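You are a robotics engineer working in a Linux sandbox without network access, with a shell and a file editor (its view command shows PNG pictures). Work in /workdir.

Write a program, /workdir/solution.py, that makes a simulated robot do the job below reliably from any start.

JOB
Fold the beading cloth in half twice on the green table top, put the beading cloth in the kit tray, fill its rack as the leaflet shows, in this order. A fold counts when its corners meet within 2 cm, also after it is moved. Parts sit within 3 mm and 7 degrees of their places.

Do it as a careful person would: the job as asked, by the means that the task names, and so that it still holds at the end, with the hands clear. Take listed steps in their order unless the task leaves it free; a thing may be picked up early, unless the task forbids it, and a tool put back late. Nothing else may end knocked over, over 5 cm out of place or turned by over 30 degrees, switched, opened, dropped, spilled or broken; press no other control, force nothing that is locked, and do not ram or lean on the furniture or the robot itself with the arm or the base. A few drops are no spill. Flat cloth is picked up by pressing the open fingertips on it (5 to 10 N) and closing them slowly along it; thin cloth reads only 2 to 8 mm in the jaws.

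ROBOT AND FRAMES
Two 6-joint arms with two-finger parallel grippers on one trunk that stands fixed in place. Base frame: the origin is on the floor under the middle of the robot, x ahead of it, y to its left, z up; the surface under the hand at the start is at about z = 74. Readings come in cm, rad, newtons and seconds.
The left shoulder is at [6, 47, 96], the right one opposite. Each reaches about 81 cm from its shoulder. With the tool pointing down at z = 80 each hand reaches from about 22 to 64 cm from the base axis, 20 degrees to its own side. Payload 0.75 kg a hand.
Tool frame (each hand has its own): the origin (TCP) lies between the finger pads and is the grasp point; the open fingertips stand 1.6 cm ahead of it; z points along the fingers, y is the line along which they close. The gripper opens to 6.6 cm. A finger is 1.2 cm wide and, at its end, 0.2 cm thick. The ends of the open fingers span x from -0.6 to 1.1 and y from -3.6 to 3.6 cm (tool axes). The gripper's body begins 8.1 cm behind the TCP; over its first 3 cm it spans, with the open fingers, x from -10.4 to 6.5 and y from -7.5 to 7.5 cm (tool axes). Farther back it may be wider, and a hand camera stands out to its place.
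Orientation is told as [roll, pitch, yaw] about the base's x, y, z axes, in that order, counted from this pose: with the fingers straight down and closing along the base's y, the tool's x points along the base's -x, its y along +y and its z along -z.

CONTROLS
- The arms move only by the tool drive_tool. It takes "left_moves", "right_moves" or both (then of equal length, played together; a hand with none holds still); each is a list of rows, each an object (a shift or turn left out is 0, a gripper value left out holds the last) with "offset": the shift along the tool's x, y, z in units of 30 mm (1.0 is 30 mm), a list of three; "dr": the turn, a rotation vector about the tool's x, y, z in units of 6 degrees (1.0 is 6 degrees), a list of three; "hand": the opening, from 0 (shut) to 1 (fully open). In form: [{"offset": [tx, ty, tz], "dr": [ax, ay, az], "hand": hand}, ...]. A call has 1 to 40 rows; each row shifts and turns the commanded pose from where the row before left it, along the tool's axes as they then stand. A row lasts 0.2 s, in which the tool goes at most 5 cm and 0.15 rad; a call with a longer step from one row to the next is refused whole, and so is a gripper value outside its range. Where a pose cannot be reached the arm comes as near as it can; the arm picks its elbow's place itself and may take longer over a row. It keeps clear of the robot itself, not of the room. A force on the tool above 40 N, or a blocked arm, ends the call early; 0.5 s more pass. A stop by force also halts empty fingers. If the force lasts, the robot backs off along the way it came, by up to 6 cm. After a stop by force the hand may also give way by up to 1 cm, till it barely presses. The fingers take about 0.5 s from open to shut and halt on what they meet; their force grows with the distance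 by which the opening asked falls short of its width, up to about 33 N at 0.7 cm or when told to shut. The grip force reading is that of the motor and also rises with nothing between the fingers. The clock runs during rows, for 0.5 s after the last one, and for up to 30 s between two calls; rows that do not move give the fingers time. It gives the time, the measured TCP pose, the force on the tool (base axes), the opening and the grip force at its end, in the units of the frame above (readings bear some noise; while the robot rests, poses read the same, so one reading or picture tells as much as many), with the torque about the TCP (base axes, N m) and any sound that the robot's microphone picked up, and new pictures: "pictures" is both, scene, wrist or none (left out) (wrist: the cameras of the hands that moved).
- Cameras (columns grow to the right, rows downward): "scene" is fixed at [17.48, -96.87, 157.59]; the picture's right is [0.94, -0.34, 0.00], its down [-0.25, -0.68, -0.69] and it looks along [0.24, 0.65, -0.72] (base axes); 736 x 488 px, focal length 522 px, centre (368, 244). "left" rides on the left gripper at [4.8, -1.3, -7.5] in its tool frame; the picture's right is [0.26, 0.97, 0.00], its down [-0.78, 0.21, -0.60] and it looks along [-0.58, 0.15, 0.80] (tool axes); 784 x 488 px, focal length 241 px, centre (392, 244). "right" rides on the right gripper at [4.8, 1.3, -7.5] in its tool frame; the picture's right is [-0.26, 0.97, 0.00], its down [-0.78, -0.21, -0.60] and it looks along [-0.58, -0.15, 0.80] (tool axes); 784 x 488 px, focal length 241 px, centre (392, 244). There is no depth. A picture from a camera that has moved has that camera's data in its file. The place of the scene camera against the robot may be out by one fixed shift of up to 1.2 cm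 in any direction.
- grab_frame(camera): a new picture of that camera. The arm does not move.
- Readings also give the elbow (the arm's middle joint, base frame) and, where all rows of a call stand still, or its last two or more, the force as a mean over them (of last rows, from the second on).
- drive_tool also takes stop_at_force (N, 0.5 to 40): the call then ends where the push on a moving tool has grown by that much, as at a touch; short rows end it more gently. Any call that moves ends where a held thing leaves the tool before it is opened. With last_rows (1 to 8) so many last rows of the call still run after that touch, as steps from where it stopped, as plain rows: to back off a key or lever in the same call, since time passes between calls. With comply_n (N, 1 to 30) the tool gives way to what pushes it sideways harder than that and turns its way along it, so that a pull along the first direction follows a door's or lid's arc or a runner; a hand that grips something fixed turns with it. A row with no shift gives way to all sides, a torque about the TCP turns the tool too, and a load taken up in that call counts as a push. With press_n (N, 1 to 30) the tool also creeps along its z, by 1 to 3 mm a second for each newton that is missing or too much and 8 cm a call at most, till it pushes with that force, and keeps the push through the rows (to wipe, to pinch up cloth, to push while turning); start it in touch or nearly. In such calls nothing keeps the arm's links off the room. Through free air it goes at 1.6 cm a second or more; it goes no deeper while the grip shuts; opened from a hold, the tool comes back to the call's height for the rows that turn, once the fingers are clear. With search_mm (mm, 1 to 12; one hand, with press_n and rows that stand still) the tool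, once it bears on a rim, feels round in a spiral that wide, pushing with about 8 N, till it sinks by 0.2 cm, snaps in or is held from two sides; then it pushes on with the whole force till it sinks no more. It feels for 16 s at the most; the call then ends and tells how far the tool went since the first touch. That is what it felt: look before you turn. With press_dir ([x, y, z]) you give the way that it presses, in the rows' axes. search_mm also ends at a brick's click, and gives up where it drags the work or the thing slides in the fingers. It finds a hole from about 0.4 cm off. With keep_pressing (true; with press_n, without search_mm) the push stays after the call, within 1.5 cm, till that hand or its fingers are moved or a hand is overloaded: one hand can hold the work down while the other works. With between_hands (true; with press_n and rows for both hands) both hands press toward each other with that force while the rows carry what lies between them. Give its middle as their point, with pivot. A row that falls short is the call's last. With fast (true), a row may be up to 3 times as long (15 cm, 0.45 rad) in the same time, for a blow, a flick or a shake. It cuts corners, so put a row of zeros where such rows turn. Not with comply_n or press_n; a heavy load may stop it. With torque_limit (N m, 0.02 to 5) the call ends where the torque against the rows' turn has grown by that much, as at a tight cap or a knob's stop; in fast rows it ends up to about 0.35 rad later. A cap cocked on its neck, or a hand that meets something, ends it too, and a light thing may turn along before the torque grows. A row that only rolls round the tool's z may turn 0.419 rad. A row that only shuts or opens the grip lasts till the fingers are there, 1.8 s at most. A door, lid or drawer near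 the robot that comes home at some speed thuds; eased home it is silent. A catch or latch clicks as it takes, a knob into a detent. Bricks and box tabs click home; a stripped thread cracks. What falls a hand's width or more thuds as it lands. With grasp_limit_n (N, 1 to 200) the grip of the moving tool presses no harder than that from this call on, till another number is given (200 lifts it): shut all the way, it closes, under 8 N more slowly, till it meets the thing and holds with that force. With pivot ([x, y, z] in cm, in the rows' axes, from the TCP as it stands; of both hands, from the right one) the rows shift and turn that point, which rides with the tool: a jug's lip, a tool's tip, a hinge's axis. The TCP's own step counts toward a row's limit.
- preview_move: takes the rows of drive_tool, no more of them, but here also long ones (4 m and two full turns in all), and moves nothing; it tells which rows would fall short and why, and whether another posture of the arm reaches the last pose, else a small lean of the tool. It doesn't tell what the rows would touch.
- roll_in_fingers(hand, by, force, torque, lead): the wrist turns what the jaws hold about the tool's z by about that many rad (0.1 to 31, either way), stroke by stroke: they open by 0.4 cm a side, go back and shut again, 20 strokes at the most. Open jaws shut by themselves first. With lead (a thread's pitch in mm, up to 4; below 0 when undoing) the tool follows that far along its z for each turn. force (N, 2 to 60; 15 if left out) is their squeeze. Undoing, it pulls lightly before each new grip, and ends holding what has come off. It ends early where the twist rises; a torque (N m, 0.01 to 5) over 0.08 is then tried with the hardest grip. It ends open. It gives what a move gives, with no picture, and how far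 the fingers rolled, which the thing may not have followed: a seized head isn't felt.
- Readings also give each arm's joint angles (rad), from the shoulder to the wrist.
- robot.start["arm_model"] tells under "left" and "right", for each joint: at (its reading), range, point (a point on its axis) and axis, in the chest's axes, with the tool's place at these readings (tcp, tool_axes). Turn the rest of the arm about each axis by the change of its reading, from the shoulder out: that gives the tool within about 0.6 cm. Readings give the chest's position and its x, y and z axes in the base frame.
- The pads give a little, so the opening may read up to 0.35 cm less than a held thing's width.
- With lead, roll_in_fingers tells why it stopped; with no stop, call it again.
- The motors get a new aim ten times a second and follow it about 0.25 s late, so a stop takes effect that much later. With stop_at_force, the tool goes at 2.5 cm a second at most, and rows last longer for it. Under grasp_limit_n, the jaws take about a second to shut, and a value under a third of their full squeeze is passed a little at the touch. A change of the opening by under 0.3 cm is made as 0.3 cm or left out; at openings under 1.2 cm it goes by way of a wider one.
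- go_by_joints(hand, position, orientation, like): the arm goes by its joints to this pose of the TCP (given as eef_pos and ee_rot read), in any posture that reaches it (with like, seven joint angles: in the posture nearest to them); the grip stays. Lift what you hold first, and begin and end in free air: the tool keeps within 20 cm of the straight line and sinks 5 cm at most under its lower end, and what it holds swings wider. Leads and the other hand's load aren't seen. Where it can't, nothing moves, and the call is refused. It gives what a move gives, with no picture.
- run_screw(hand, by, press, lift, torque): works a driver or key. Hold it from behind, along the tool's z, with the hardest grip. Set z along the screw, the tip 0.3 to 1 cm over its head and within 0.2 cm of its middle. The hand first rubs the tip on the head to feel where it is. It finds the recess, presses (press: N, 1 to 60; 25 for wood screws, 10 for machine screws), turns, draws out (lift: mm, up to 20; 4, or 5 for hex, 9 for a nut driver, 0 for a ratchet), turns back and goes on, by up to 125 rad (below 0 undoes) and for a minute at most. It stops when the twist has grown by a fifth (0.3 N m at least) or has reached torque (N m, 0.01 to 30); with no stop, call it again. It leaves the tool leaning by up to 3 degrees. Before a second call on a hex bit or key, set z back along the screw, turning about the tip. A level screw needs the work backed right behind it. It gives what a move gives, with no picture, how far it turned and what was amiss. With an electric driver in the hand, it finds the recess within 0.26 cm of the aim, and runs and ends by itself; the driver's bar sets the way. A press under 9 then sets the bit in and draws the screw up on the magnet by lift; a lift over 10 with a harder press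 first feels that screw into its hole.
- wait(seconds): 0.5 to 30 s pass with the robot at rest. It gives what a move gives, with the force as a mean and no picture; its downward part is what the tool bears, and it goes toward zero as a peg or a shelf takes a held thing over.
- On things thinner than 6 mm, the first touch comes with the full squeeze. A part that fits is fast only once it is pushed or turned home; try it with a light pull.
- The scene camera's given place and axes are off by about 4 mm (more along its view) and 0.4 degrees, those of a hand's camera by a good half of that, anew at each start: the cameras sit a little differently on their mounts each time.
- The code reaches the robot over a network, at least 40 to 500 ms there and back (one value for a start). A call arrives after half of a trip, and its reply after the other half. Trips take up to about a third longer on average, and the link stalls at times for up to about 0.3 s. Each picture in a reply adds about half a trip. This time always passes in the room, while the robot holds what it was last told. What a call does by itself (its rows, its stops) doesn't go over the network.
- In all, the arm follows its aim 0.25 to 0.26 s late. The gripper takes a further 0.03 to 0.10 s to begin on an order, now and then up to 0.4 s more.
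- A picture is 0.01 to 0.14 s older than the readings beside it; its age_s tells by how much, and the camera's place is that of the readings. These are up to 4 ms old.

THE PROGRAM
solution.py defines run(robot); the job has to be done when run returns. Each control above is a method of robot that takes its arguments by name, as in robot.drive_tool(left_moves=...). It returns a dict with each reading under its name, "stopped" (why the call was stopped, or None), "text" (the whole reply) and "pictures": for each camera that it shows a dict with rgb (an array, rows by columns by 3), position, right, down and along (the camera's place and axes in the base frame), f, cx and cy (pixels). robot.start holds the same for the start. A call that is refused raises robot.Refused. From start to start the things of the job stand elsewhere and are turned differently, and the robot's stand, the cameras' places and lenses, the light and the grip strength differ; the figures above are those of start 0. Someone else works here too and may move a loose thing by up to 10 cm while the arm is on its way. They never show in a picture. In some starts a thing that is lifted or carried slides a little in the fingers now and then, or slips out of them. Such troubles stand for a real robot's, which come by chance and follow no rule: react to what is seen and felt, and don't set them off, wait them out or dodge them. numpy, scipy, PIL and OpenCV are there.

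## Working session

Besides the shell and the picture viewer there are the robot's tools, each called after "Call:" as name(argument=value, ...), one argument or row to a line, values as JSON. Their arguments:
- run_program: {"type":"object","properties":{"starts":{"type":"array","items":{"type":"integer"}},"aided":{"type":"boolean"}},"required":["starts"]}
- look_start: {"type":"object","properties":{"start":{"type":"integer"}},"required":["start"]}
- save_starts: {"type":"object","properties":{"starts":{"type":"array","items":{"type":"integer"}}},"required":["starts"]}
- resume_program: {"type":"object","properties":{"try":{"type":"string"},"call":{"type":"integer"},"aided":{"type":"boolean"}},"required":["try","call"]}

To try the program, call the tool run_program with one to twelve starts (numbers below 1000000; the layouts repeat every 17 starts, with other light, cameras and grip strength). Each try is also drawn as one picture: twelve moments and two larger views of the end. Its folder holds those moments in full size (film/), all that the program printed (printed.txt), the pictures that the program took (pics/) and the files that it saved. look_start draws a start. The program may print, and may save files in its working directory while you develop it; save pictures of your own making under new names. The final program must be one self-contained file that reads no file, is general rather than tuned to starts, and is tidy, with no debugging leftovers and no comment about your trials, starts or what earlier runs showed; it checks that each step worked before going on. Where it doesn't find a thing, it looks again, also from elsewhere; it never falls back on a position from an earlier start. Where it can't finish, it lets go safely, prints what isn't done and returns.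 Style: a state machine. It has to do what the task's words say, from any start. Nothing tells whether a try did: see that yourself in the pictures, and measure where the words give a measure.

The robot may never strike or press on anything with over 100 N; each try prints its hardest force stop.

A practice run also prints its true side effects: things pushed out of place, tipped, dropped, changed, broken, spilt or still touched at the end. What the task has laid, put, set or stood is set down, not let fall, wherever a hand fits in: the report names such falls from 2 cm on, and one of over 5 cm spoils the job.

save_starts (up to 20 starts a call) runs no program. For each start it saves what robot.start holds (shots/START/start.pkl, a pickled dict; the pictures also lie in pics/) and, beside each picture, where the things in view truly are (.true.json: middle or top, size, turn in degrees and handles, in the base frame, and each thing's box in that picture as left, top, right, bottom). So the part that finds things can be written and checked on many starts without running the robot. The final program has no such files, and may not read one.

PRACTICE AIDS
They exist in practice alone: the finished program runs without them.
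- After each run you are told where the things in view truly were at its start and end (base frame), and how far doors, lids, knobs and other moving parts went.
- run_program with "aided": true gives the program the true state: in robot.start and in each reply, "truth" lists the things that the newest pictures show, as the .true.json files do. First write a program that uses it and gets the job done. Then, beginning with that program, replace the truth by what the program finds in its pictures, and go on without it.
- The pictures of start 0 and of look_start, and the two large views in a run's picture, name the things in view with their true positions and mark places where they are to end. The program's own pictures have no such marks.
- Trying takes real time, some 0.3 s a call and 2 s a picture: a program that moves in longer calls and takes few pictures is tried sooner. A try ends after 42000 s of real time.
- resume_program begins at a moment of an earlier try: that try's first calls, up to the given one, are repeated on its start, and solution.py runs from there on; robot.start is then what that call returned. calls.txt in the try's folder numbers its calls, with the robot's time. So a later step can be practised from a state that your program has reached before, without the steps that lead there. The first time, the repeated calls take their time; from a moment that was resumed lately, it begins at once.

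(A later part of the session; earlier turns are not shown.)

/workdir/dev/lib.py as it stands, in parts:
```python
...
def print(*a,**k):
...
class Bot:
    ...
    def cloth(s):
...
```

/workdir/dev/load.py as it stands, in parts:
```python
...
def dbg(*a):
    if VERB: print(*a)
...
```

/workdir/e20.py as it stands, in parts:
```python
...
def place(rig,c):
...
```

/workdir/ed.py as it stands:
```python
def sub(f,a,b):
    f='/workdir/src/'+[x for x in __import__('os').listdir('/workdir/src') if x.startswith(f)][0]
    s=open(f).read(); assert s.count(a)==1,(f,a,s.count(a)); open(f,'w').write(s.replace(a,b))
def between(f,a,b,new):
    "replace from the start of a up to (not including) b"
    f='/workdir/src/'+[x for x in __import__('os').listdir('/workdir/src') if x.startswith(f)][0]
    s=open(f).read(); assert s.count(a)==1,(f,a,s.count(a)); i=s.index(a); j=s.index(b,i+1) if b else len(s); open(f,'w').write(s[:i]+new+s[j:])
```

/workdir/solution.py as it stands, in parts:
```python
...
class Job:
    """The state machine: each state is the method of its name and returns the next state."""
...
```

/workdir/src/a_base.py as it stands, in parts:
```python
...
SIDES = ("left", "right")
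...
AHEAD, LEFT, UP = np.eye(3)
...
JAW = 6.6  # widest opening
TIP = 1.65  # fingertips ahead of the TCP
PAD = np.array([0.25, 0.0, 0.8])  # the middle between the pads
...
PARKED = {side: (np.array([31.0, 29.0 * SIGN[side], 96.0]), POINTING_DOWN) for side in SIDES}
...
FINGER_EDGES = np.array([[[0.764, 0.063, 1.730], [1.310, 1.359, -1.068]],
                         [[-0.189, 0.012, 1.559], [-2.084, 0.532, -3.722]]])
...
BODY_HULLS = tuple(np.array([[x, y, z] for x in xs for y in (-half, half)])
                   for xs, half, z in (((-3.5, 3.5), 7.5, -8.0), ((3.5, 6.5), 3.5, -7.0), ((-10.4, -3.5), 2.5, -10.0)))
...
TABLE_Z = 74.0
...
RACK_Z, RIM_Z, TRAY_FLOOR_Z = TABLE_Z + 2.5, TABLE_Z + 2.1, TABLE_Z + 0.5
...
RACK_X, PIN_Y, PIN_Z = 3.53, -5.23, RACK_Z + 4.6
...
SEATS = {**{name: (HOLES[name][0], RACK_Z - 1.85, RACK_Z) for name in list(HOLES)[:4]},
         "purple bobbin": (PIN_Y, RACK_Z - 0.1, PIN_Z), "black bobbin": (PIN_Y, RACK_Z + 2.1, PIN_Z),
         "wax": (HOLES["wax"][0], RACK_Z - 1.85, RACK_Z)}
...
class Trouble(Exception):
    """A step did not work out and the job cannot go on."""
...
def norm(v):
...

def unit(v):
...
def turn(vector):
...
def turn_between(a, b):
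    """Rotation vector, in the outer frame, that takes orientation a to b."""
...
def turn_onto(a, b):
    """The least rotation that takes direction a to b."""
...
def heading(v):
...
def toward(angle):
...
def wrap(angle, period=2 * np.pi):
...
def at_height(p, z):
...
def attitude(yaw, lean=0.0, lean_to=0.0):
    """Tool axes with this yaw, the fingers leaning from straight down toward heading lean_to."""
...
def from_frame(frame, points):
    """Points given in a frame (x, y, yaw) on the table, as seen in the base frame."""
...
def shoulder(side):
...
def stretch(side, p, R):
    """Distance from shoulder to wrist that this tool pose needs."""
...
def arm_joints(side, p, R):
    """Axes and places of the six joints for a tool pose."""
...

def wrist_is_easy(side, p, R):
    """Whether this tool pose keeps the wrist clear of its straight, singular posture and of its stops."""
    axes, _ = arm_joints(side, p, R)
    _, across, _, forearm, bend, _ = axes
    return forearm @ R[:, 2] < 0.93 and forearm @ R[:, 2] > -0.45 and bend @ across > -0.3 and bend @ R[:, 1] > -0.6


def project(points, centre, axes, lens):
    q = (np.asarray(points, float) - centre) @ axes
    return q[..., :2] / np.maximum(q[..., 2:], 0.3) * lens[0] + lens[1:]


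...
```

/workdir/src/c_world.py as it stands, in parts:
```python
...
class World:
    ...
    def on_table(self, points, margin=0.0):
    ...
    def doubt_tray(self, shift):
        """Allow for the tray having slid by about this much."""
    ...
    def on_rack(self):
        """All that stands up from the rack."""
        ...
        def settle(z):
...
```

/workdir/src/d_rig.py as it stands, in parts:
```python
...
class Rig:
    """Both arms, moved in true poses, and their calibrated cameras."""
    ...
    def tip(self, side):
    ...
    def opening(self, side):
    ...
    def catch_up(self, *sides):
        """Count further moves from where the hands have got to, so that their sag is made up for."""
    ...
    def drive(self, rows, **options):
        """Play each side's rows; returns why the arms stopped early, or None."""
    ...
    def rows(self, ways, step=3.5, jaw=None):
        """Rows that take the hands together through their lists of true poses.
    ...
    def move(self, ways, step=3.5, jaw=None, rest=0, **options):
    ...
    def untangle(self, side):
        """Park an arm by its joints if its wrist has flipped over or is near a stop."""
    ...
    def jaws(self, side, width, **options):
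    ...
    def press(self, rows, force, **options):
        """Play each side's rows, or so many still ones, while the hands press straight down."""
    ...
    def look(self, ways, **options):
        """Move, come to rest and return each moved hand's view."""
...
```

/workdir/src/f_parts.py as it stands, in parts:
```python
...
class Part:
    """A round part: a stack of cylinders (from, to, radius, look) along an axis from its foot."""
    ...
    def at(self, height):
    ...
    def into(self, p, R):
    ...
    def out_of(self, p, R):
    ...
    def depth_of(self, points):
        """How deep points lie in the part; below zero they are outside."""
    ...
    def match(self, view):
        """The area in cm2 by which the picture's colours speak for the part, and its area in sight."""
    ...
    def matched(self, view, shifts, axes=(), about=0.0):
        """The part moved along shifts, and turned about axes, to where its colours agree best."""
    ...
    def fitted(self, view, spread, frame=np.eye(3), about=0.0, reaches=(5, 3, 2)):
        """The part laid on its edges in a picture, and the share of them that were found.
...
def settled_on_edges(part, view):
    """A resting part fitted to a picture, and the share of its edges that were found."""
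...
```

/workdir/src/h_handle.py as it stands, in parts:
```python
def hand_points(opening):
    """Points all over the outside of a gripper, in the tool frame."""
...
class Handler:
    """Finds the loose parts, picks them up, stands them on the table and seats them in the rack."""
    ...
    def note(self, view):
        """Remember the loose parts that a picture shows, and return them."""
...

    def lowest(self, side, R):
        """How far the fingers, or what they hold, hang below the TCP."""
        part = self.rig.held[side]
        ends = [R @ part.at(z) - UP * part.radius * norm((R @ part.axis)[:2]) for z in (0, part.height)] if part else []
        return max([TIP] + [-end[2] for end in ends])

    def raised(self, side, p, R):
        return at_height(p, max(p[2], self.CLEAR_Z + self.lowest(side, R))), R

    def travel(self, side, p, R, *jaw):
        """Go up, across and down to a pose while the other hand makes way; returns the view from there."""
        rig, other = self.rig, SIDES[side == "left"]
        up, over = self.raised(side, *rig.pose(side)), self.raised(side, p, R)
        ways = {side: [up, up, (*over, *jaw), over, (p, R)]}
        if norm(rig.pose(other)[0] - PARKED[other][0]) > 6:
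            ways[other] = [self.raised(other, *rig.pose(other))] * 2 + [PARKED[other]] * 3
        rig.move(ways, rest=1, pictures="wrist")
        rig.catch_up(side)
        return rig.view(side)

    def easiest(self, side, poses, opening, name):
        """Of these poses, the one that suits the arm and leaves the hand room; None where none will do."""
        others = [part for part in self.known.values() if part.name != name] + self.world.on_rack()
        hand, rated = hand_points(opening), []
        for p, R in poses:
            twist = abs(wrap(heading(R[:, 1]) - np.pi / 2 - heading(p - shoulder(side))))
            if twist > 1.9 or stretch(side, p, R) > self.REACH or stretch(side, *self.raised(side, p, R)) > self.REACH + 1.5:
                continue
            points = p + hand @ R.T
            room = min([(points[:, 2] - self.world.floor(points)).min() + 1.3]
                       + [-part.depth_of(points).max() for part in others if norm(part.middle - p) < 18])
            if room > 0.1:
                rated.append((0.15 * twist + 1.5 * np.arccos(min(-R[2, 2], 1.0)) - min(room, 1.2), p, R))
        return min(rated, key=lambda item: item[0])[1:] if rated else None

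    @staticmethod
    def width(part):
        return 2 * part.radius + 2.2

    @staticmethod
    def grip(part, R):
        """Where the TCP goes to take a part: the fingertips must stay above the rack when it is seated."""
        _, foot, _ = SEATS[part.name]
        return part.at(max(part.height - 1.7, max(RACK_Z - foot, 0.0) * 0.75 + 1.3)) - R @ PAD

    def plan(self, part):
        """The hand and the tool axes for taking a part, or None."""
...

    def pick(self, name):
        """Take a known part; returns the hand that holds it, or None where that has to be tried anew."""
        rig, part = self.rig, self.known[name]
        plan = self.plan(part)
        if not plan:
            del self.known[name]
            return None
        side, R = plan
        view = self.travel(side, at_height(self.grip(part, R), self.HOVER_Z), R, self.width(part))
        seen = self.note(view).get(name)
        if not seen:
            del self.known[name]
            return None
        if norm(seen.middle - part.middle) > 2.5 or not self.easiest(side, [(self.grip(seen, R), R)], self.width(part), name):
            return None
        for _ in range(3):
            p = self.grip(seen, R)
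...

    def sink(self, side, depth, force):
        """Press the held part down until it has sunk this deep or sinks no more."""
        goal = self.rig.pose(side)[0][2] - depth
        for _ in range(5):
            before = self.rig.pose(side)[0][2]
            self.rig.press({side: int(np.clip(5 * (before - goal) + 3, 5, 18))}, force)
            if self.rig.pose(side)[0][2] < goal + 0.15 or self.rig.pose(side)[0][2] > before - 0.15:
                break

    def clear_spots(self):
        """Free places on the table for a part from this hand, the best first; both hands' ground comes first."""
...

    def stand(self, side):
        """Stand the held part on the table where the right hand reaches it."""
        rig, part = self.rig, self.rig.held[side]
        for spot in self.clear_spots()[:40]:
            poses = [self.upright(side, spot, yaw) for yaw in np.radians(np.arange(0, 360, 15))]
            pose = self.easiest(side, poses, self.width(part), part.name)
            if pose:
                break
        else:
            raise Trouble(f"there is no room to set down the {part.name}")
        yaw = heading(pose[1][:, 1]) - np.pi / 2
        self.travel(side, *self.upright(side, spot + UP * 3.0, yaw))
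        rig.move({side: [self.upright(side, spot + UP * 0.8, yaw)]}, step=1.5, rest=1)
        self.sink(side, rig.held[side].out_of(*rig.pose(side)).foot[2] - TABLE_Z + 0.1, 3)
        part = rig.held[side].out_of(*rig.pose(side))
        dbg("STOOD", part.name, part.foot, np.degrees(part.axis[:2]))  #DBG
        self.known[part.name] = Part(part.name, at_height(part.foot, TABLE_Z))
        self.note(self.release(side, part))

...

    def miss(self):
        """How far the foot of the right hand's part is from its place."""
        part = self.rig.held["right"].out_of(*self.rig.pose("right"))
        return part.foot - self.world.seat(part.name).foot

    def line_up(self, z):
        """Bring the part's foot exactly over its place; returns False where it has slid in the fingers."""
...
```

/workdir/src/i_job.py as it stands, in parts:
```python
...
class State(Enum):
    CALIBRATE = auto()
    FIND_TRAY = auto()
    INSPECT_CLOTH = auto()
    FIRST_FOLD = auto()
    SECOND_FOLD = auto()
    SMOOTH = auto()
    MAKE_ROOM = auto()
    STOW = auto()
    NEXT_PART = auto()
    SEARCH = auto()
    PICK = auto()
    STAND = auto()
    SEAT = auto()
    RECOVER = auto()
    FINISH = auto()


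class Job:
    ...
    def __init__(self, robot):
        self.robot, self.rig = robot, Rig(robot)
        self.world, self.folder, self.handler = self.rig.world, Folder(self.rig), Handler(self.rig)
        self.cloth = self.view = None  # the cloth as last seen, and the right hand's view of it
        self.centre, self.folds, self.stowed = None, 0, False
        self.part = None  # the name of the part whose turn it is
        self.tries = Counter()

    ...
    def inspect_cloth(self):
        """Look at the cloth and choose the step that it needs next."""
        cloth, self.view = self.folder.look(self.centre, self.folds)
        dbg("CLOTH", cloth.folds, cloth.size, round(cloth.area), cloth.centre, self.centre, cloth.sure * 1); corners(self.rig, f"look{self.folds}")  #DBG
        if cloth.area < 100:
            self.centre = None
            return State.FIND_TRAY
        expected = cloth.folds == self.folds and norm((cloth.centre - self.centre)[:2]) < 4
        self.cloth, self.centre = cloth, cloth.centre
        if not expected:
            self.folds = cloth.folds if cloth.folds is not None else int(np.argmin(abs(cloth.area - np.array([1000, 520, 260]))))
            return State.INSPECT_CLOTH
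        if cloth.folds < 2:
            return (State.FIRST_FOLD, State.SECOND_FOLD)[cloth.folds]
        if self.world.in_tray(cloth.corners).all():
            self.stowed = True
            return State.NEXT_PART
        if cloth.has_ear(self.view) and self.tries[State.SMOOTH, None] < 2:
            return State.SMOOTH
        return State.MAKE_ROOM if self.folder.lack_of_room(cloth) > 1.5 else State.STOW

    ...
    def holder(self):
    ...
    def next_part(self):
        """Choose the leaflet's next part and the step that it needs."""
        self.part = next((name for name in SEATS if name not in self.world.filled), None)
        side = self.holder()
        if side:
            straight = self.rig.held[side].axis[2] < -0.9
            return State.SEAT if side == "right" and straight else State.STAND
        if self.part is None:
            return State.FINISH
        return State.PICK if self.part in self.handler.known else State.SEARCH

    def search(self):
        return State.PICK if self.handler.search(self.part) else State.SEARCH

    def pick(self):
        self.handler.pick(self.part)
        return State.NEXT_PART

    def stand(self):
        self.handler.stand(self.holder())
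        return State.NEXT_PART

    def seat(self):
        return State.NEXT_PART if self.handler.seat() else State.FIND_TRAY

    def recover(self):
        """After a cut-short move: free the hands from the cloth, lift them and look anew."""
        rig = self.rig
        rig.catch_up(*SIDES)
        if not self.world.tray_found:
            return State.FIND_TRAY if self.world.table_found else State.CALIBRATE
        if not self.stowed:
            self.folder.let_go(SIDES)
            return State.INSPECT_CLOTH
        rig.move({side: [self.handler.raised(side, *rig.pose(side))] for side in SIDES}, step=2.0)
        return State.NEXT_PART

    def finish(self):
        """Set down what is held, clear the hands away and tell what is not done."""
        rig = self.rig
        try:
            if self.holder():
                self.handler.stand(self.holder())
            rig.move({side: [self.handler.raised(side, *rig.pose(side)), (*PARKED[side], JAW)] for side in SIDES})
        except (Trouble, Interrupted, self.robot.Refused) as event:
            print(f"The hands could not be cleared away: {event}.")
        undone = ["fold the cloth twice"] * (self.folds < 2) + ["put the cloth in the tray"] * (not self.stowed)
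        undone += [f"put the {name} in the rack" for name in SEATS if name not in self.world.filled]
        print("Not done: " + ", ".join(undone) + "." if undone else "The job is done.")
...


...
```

```bash
cd /workdir && cp -r src src_ctx9 && python3 - <<'E'
from ed import *
between('a','''def wrist_is_easy''','''def project(points''','''def wrist_is_easy(side, p, R):
    """Whether this tool pose keeps the wrist clear of its straight, singular posture and of its stops."""
    _, across, _, forearm, bend, _ = arm_joints(side, p, R)[0]
    return -0.45 < forearm @ R[:, 2] < 0.93 and bend @ across > -0.3 and bend @ R[:, 1] > -0.6


''')
between('h','''    def lowest(self, side, R):''','''    def pick(self, name):''','''    def raised(self, side, p, R):
        """This pose, lifted until the hand and what it holds pass over everything."""
        part, body = self.rig.held[side], np.vstack(BODY_HULLS) @ R[2]
        ends = [R[2] @ part.at(z) - part.radius * norm((R @ part.axis)[:2]) for z in (0, part.height)] if part else []
        return at_height(p, max(p[2], self.CLEAR_Z - min(-TIP, *body, *ends))), R

    def hover(self, p, R):
        """The pose from which the fingers go straight ahead to this one."""
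        return p + R[:, 2] * min((self.HOVER_Z - p[2]) / min(R[2, 2], -0.5), 0.0), R

    def travel(self, side, p, R, *jaw):
        """Go up, across and down to a pose while the other hand makes way; returns the view from there."""
        rig, other = self.rig, SIDES[side == "left"]
        up, over = self.raised(side, *rig.pose(side)), self.raised(side, p, R)
        shift, swing = over[0] - up[0], turn_between(up[1], R)
        direct = all(wrist_is_easy(side, up[0] + t * shift, turn(t * swing) @ up[1]) for t in np.linspace(0.1, 0.9, 9))
        ways = {side: [up, up if direct else PARKED[side], (*over, *jaw), over, (p, R)]}
        if norm(rig.pose(other)[0] - PARKED[other][0]) > 6:
            ways[other] = [self.raised(other, *rig.pose(other))] * 2 + [PARKED[other]] * 3
        rig.move(ways, rest=1, pictures="wrist")
        rig.catch_up(side)
        return rig.view(side)

    def easiest(self, side, poses, opening, name):
        """Of these poses, the one that suits the arm and leaves the hand room; None where none will do."""
        others = [part for part in self.known.values() if part.name != name] + self.world.on_rack()
        hand, rated = hand_points(opening), []
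        for p, R in poses:
            way = ((p, R), self.raised(side, p, R), self.raised(side, *self.hover(p, R)))
            if stretch(side, p, R) > self.REACH:
                continue
            if not all(stretch(side, *pose) < self.REACH + 1.5 and wrist_is_easy(side, *pose) for pose in way):
                continue
            points = p + hand @ R.T
            room = min([1.2] + [-part.depth_of(points).max() for part in others if norm(part.middle - p) < 18])
            if room > 0.1 and (points[:, 2] - self.world.floor(points) > np.where(hand[:, 2] < -6.9, 0.7, -0.15)).all():
                twist = abs(wrap(heading(R[:, 1]) - np.pi / 2 - heading(p - shoulder(side))))
                rated.append((0.15 * twist + 1.5 * np.arccos(min(-R[2, 2], 1.0)) - room, p, R))
        return min(rated, key=lambda item: item[0])[1:] if rated else None

    @staticmethod
    def width(part):
        return 2 * part.radius + 2.2

    def grip(self, part, R):
        """Where the TCP goes to take a part: the fingertips stay above the ground, and above the rack later on."""
        sunk = max(RACK_Z - SEATS[part.name][1], 0.0)
        p = part.at(max(part.height - 1.7, 0.85 * sunk + 1.35)) - R @ PAD
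        tips = p[2] + FINGER_EDGES[:, 0] @ R[2]
        return p + UP * max(0.0, float(self.world.floor(part.middle)) + 0.3 - tips.min())

    def best_grip(self, part, side, axes):
        pose = self.easiest(side, [(self.grip(part, R), R) for R in axes], self.width(part), part.name)
        return pose and (side, pose[1])

    def righting_grip(self, part):
        """A hand and its axes for taking a lying part at such a slant that it can be stood up, or None."""
        axes = [attitude(heading(part.axis) + flip, lean, heading(-part.axis))
                for flip in (0, np.pi) for lean in np.radians(np.arange(34, 57, 4))]
        axes = [R for R in axes if ((self.grip(part, R) + np.vstack(BODY_HULLS) @ R.T - part.foot) @ part.axis).min() > 1.2]
        return self.best_grip(part, "right", axes) or self.best_grip(part, "left", axes)

    def plan(self, part):
        """The hand and the tool axes for taking a part, or None."""
        def axes(*leans):
            yaws = np.radians(np.arange(0, 360, 15)) if part.upright else heading(part.axis) + np.array([0, np.pi])
            return [attitude(yaw, lean, yaw) for yaw in yaws for lean in np.radians(leans)]

        return (not part.upright and self.righting_grip(part)
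                or self.best_grip(part, "right", axes(0))
                or self.best_grip(part, "left", axes(0, 6, 12, 18, 24, 30, -12, -24))
                or self.best_grip(part, "right", axes(8, 16, 24, 32, -12, -24)))

''')
between('h','''        view = self.travel(side, at_height(self.grip(part, R), self.HOVER_Z), R, self.width(part))''','''    def sink(self''','''        seen = self.note(self.travel(side, *self.hover(self.grip(part, R), R), self.width(part))).get(name)
        if not seen:
            del self.known[name]
            return None
        if norm(seen.middle - part.middle) > 2.5 or seen.axis @ part.axis < 0.98 or not self.best_grip(seen, side, [R]):
            return None
        for _ in range(3):
            p = self.grip(seen, R)
            rig.settle({side: self.hover(p, R)}, within=0.3, tries=2, rise=1.8)
            view = rig.look({side: [(p, R)]}, step=2.0, rest=1)[side]
            seen, share = settled_on_edges(seen.matched(view, (AHEAD, LEFT)), view)
            off = self.grip(seen, R) - rig.pose(side)[0]
            dbg("AT", name, side, off @ R, "%.2f" % share, "lean %.0f" % np.degrees(np.arccos(-R[2, 2])))  #DBG
            if share > 0.25 and (abs(at_height(off, 0.0) @ R) < [0.4, 0.6, 1.0]).all():
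                break
            rig.move({side: [(self.hover(*rig.pose(side))[0] + UP, R)]}, step=2.0)
        else:
            return None
        if off[2] < -0.3:
            rig.catch_up(side)
            rig.move({side: [(rig.pose(side)[0] + UP * 0.7 * off[2], R)]}, rest=1)
        held = seen.into(*rig.pose(side))
        rig.jaws(side, 0.0)
        del self.known[name]
        if abs(rig.opening(side) - (2 * part.radius - 0.2)) > 0.5:
            self.release(side, self.width(part))
            return None
        rig.held[side] = Part(name, held.foot * [1, 0, 1], held.axis * [1, 0, 1])  # the pads centre it
        rig.catch_up(side)
        return side

    def release(self, side, width=JAW - 0.3):
        """Open the jaws, lift the hand clear and return its view."""
        rig = self.rig
        rig.held[side] = None
        rig.jaws(side, width)
        p, R = rig.pose(side)
        rig.catch_up(side)
        rig.move({side: [(p + UP * 2, R), (at_height(p, max(p[2] + 4, self.HOVER_Z + 2)), R)]}, step=2.0, rest=1, pictures="wrist")
        return rig.view(side)

    def placing(self, side, spot, yaw, upright=True):
        """The pose, with about this yaw, in which the held part stands, or lies, with its foot at a spot."""
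        part, R = self.rig.held[side], self.rig.pose(side)[1]
        R = turn_onto(R @ part.axis, UP if upright else unit(at_height(R @ part.axis, 0.0))) @ R
        R = turn(UP * (yaw + np.pi / 2 - heading(R[:, 1]))) @ R
        return spot + UP * (0.0 if upright else part.radius) - R @ part.foot, R

''')
between('h','''    def stand(self, side):''','''    def miss(self):''','''    def resting_place(self, side):
        """A spot, a yaw, and whether the held part can stand there or has to be laid down for a better grip."""
        part = self.rig.held[side]
        for upright in (True, False):
            for spot in self.clear_spots()[:150:2]:
                poses = [self.placing(side, spot, yaw, upright) for yaw in np.radians(np.arange(0, 360, 15))]
                poses = [pose for pose in poses if upright or self.righting_grip(part.out_of(*pose))]
                pose = self.easiest(side, poses, JAW, part.name)
                if pose:
                    return spot, heading(pose[1][:, 1]) - np.pi / 2, upright
                if upright and part.axis[2] > -0.4:  # held across the fingers
                    break
        raise Trouble(f"there is no room to set down the {part.name}")

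    def set_down(self, side):
        """Set the held part down on the table where the right hand reaches it."""
        rig = self.rig
        spot, *how = self.resting_place(side)
        self.travel(side, *self.placing(side, spot + UP * 3.0, *how))
        rig.move({side: [self.placing(side, spot + UP * 0.8, *how)]}, step=1.5, rest=1)
        self.sink(side, rig.pose(side)[0][2] - self.placing(side, spot, *how)[0][2] + 0.1, 3)
        part = rig.held[side].out_of(*rig.pose(side))
        dbg("STOOD", part.name, part.foot, np.degrees(part.axis[:2]))  #DBG
        self.known[part.name] = Part(part.name, at_height(part.foot, TABLE_Z)) if part.upright else part
        self.note(self.release(side))

    def over_seat(self, z, aside=0.0):
        """The right hand's pose that holds its part upright over its place, with the camera on the rack's empty side."""
        tray, name = self.world.tray, self.rig.held["right"].name
        return self.placing("right", from_frame(tray, [RACK_X + aside, SEATS[name][0], z]), tray[2] + np.pi / 2)

''')
between('h','''    def seat(self):''','','''    def over_rack(self):
        """Carry the right hand's part to its place; returns whether the tray is where it was."""
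        self.world.doubt_tray(0.15)
        return self.travel("right", *self.over_seat(PIN_Z + 1.7, aside=2.2)).tray_share > 0.35

    def insert(self):
        """One try at pressing the right hand's part home; returns whether it is there."""
        rig = self.rig
        _, floor, entry = SEATS[rig.held["right"].name]
        if not self.line_up(entry + 0.8):
            return False
        self.sink("right", self.miss()[2], 4)
        dbg("PRESSED", rig.held["right"].name, self.miss(), "tips %.2f" % (rig.tip("right")[2] - RACK_Z))  #DBG
        if self.miss()[2] > entry - floor - 0.5:
            rig.press({"right": 3}, 5, search_mm=3)
            dbg("SEARCHED", self.miss(), rig.reply["text"][-200:].replace("\\n", " "))  #DBG
        if 0.5 < self.miss()[2] < entry - floor - 0.3:
            self.sink("right", self.miss()[2], 8)
            dbg("FORCED", self.miss())  #DBG
        self.world.doubt_tray(0.3)
        if self.miss()[2] < 0.5:
            return True
        p, R = rig.pose("right")
        rig.move({"right": [(p + UP * (entry + 2.5 - floor - self.miss()[2]), R)]}, step=1.5)
        return False

    def sits(self, name, view):
        """Whether a picture shows a part in its place."""
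        seat = self.world.seat(name)
        part, share = seat.matched(view, (AHEAD, LEFT)).fitted(view, (0.2, 0.2, 0.2, 0.03, 0.03, 0.002))
        votes, in_sight = part.match(view)
        dbg("SITS", name, part.foot - seat.foot, np.degrees(part.axis[:2]), "%.2f %.1f/%.1f" % (share, votes, in_sight))  #DBG
        return share > 0.2 and votes > -0.3 * in_sight and norm(part.middle - seat.middle) < 0.8

    def view_of_rack(self):
        """The right hand's view of the whole rack from the front."""
        tray = self.world.tray
        self.world.doubt_tray(0.5)
        return self.travel("right", from_frame(tray, [-2.0, 0.0, 89.0]), attitude(tray[2]), JAW)
''')
sub('i','''    STAND = auto()
    SEAT = auto()
''','''    SET_DOWN = auto()
    SEAT = auto()
    CHECK_RACK = auto()
''')
between('i','''            straight = self.rig''','''    def finish(self):''','''            straight = self.rig.held[side].axis[2] < -0.9
            return State.SEAT if side == "right" and straight else State.SET_DOWN
        if self.part is None:
            return State.CHECK_RACK
        return State.PICK if self.part in self.handler.known else State.SEARCH

    def search(self):
        return State.PICK if self.handler.search(self.part) else State.CHECK_RACK

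    def pick(self):
        self.handler.pick(self.part)
        return State.NEXT_PART

    def set_down(self):
        self.handler.set_down(self.holder())
        return State.NEXT_PART

    def seat(self):
        handler, name = self.handler, self.rig.held["right"].name
        if not handler.over_rack():
            return State.FIND_TRAY
        if not handler.insert():
            return State.NEXT_PART
        self.world.filled.add(name)
        return State.NEXT_PART if handler.sits(name, handler.release("right")) else State.CHECK_RACK

    def check_rack(self):
        """Count anew what sits in the rack."""
        view = self.handler.view_of_rack()
        if view.tray_share < 0.35:
            return State.FIND_TRAY
        self.world.filled = {name for name in SEATS if self.handler.sits(name, view)}
        return State.FINISH if len(self.world.filled) == len(SEATS) else State.NEXT_PART

    def recover(self):
        """After a cut-short move: free the hands from the cloth, lift them and look anew."""
        rig = self.rig
        for side in SIDES:
            if not self.stowed:
                rig.jaws(side, 4.2)
            rig.catch_up(side)
            rig.drive(rig.rows({side: [self.handler.raised(side, *rig.pose(side))]}, step=2.0))
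            rig.untangle(side)
        if not self.world.tray_found:
            return State.FIND_TRAY if self.world.table_found else State.CALIBRATE
        return State.NEXT_PART if self.stowed else State.INSPECT_CLOTH

''')
sub('i','''self.handler.stand(self.holder())
            rig.move''','''self.handler.set_down(self.holder())
            rig.move''')
sub('i','''        self.centre, self.folds, self.stowed = None, 0, False
''','''        self.centre, self.folds = None, 0  # where the cloth is expected, and with how many folds
        self.folded = self.stowed = False
''')
sub('i','''        if cloth.folds < 2:
''','''        self.folded = cloth.folds == 2
        if not self.folded:
''')
sub('i','''(self.folds < 2)''','''(not self.folded)''')
E
cat > t40.py <<'E'
exec(open('dev/load.py').read())
import json
class Fake:
    def __init__(s,st): s.start=st
os.chdir('/tmp')
rng=np.random.default_rng(0)
for s in range(17):
    st=pickle.load(open(f'/workdir/shots/{s}/start.pkl','rb')); rig=Rig(Fake(st)); W=rig.world; H=Handler(rig)
    tab={2:(49.5,3),16:(49.5,3),6:(59.5,3),10:(59.5,8),11:(59.5,-2),12:(49.5,-7),13:(54.5,8),14:(54.5,3)}.get(s%17,(54.5,-2))
    W.state[-6:]=[*tab,0,tab[0]-24.5,tab[1]-33.5,0]; W.table_found=W.tray_found=True
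    T=[t for t in json.load(open(f'/workdir/shots/{s}/pics/000_scene.true.json'))['things'] if 'centre' in t and 'size' in t and max(t['size'])<7 and W.on_table(np.array(t['centre']))]
    names={'sample tube':['red tube','green tube','blue tube'],'thread bobbin':['purple bobbin','black bobbin']}
    for t in T:
        n='wax' if 'wax' in t['name'] else 'needle case' if t['size'][0]<2 else (names['sample tube'] if t['size'][2]>5 else names['thread bobbin']).pop()
        H.known[n]=Part(n,at_height(t['centre'],74))
    out=[]; t0=time.time()
    for n in SEATS:
        if n not in H.known: continue
        pl=H.plan(H.known[n]); o=pl and '%s%.0f'%(pl[0][0],np.degrees(np.arccos(-pl[1][2,2])))
        q=H.known[n]; a=toward(rng.uniform(0,6.28)); ly=Part(n,at_height(q.foot,74+q.radius)-a*q.height/2,a); pl=H.plan(ly)
        o2=None
        if pl:
            side,R=pl; p=H.grip(ly,R); rig.held[side]=ly.into(p,R); rig.pose=lambda s_:(p,R); del H.known[n]
            try: r=H.resting_place(side); o2='%s%.0f%s'%(side[0],np.degrees(np.arccos(-R[2,2])),'U' if r[2] else 'L')
            except Trouble: o2='NOROOM'
            rig.held[side]=None
        H.known.pop(n,None); out.append(f'{o}/{o2}')
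    print(s,*out,'%.1fs'%(time.time()-t0))
E
OMP_NUM_THREADS=1 timeout 550 python3 t40.py
```

```text
0 l0/l34U l0/l34U l0/l34U l0/l0L l0/l0L l0/l38U l0/l34U 1.1s
1 l0/l0L l0/l34U l0/l0L l0/l0L l0/l38U l0/l38U l0/l34U 1.3s
2 l0/l24L l0/l34U l0/l34U l0/l0L l0/l0L l0/l0L l0/l34U 1.5s
3 l0/l34U l0/l34U l0/l34U l0/l34U l0/l38U l0/l38U l0/l34U 0.7s
4 l0/l0L l0/l34U l0/l34U l0/l0L l0/l38U l0/l38U l0/l42U 1.1s
5 l0/l34U l0/l34U l6/l12L l0/l0L l0/l38U l0/l38U l0/l0L 1.2s
6 l0/l0L l0/None l0/l34U l0/l34U l0/l38U l0/l38U l0/l34U 0.9s
7 l0/l34U l0/l34U l0/l34U l0/l0L l0/lnanL l0/l46U l0/l34U 1.1s
8 l0/l0L l0/l34U l0/l34U l0/l34U l0/l0L l0/l38U l0/l34U 1.1s
9 l0/l24L l0/l34U l0/l34U l0/l34U l0/l0L l0/l38U l0/l34U 1.1s
10 l0/l34U l0/l0L l0/l0L l0/l34U l0/l0L l0/l0L l0/l34U 1.4s
11 l0/l34U l0/l0L l0/l0L l0/None l0/l0L l0/l0L l0/l34U 1.5s
12 l0/l0L l0/l34U l0/l34U l0/l34U l0/l0L l0/r50U l0/l0L 1.3s
13 l0/l0L l0/l34U l6/l12L l0/l34U l0/l38U l0/l0L 1.1s
14 l0/l34U l0/l34U l0/l0L l0/l34U l0/l38U l0/l38U l0/l34U 0.9s
15 l0/l54U l0/l0L l0/l12L l0/lnanL l0/l0L l0/l0L l0/l34U 1.6s
16 l0/l34U l0/l0L l0/l34U l0/l34U l0/lnanL l0/l0L l0/l34U 1.2s/workdir/t40.py:24: RuntimeWarning: invalid value encountered in arccos
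  try: r=H.resting_place(side); o2='%s%.0f%s'%(side[0],np.degrees(np.arccos(-R[2,2])),'U' if r[2] else 'L')
```

```bash
cd /workdir && cat dev/exp.py | head -20; cat build.py; cat > e23.py <<'E'
import os
START=int(os.getcwd().split('start')[-1])
if START>=3000 and START<4000:
    VICTIMS=[('red tube','purple bobbin'),('needle case','wax'),('green tube','black bobbin'),('blue tube','needle case')][START%4]
    _pick=Job.pick; DONE=set()
    def pick(self):
        name=self.part; h,rig=self.handler,self.rig
        side=h.pick(name)
        if side and name in VICTIMS and name not in DONE:
            DONE.add(name); p,R=rig.pose(side)
            spot=at_height(p,TABLE_Z) if START%2 else h.clear_spots()[0]+LEFT*8
            poses=[]
            for yaw in np.radians(np.arange(0,360,15)):
                Q=attitude(yaw,np.radians(58),yaw+np.pi); poses.append((spot+UP*7.0,Q))
                Q=attitude(yaw,np.radians(58),yaw); poses.append((spot+UP*7.0,Q))
            pose=h.easiest(side,poses,4,name)
            dbg('KNOCK',name,pose is not None)
            if pose:
                h.travel(side,*pose); rig.held[side]=None; rig.jaws(side,JAW); rig.drive({side:[{}]*8})
        return State.NEXT_PART
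    Job.pick=pick
E
./build.py e23.py && python3 -m py_compile solution.py && python3 -m pyflakes solution.py 2>&1 | head
```

```text
def boot(robot):
    rig=Rig(robot); W=rig.world; r0=robot.start
    shots={h:[(View(r0['pictures'][h]),rig.opening(h))] for h in SIDES}
    for h in SIDES: W.mount[h]=mounted_camera(h,fit_mount(h,shots[h]))
    W.find_table([View(r0['pictures']['scene'])]+[rig.view(h) for h in SIDES])
    vs=[rig.view(h) for h in SIDES]
    rig.move({"left":[(np.array([33,20,96.]),attitude(-0.3))],"right":[(np.array([28,-27,96.]),attitude(0.0))]}); vs+=rig.look(*SIDES)
    W.set_tray(W.search_tray(vs)); dbg('tray0',W.tray)
    vs[-1]=rig.view('right'); rig.vs=vs
    dbg('table',W.table,'tray',W.tray)
    return rig
def keep(rig): pickle.dump(rig.world.__dict__,open('/workdir/world.pkl','wb'))
def again(robot):
    rig=Rig(robot); rig.world.__dict__.update(pickle.load(open('/workdir/world.pkl','rb'))); return rig
def corners(rig,tag=''):
    t=[t for t in (rig.truth or []) if t['name']=='beading cloth']
    if not t: return np.zeros((4,3))
    t=t[0]; dbg(tag,'TRUE',t['own_corners'],t['top_z'],t['lies_open']); return np.array(t['own_corners'])
def snap(rig,tag='',sides=SIDES):
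    rig.drive({h:[{}] for h in sides},pictures='both'); return corners(rig,tag)
#!/usr/bin/env python3
import glob,sys,re
src=''.join(open(f).read() for f in sorted(glob.glob('/workdir/src/*.py')))
if sys.argv[1:]==['final']:
    src=''.join(l for l in src.splitlines(True) if not l.rstrip().endswith('#DBG'))
    src=re.sub(r'\n{4,}','\n\n\n',src).rstrip()+'\n'
elif sys.argv[1:]:
    src+='\n'+open('/workdir/dev/exp.py').read()+'\n'+open(sys.argv[1]).read()
import os; os.system("rm -rf /workdir/vars/*")
compile(src,'solution.py','exec'); open('/workdir/solution.py','w').write(src)
python3.13: No module named pyflakes
```

```bash
cd /workdir && cat > lint.py <<'E'
import ast,builtins,sys,collections
src=open('/workdir/solution.py').read(); T=ast.parse(src)
defs=set(dir(builtins)); attrs=set(); used=collections.Counter()
for n in ast.walk(T):
    if isinstance(n,(ast.FunctionDef,ast.ClassDef)): defs.add(n.name); attrs.add(n.name)
    elif isinstance(n,ast.arg): defs.add(n.arg)
    elif isinstance(n,ast.alias): defs.add((n.asname or n.name).split('.')[0])
    elif isinstance(n,ast.ExceptHandler) and n.name: defs.add(n.name)
    elif isinstance(n,ast.Name) and isinstance(n.ctx,ast.Store): defs.add(n.id); attrs.add(n.id)
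    elif isinstance(n,ast.Attribute) and isinstance(n.ctx,ast.Store): attrs.add(n.attr)
for n in ast.walk(T):
    if isinstance(n,ast.Name) and isinstance(n.ctx,ast.Load):
        used[n.id]+=1
        if n.id not in defs: print('undefined',n.id,n.lineno)
    if isinstance(n,ast.Attribute) and isinstance(n.ctx,ast.Load):
        used[n.attr]+=1; b=ast.unparse(n.value).split('.')[-1]
        if b in('self','rig','world','handler','folder','view','part','State','cloth') and n.attr not in attrs: print('no attr',b,n.attr,n.lineno)
print('unused',sorted(a for a in attrs if not used[a] and not a.startswith('_') and a.upper() not in attrs-{a}))
print('long',[i+1 for i,l in enumerate(src.splitlines()) if len(l)>132 and '#DBG' not in l])
E
python3 lint.py; grep -n "self.upright(\|\.stand(\|has_slid" src/*.py
```

```text
no attr world __dict__ 1854
no attr world __dict__ 1856
undefined main 1899
no attr world __dict__ 782
unused ['again', 'boot', 'drag', 'fit', 'info', 'keep', 'pairs', 'pinch', 'report', 'variant', 'why']
long [306, 1849, 1886]
```

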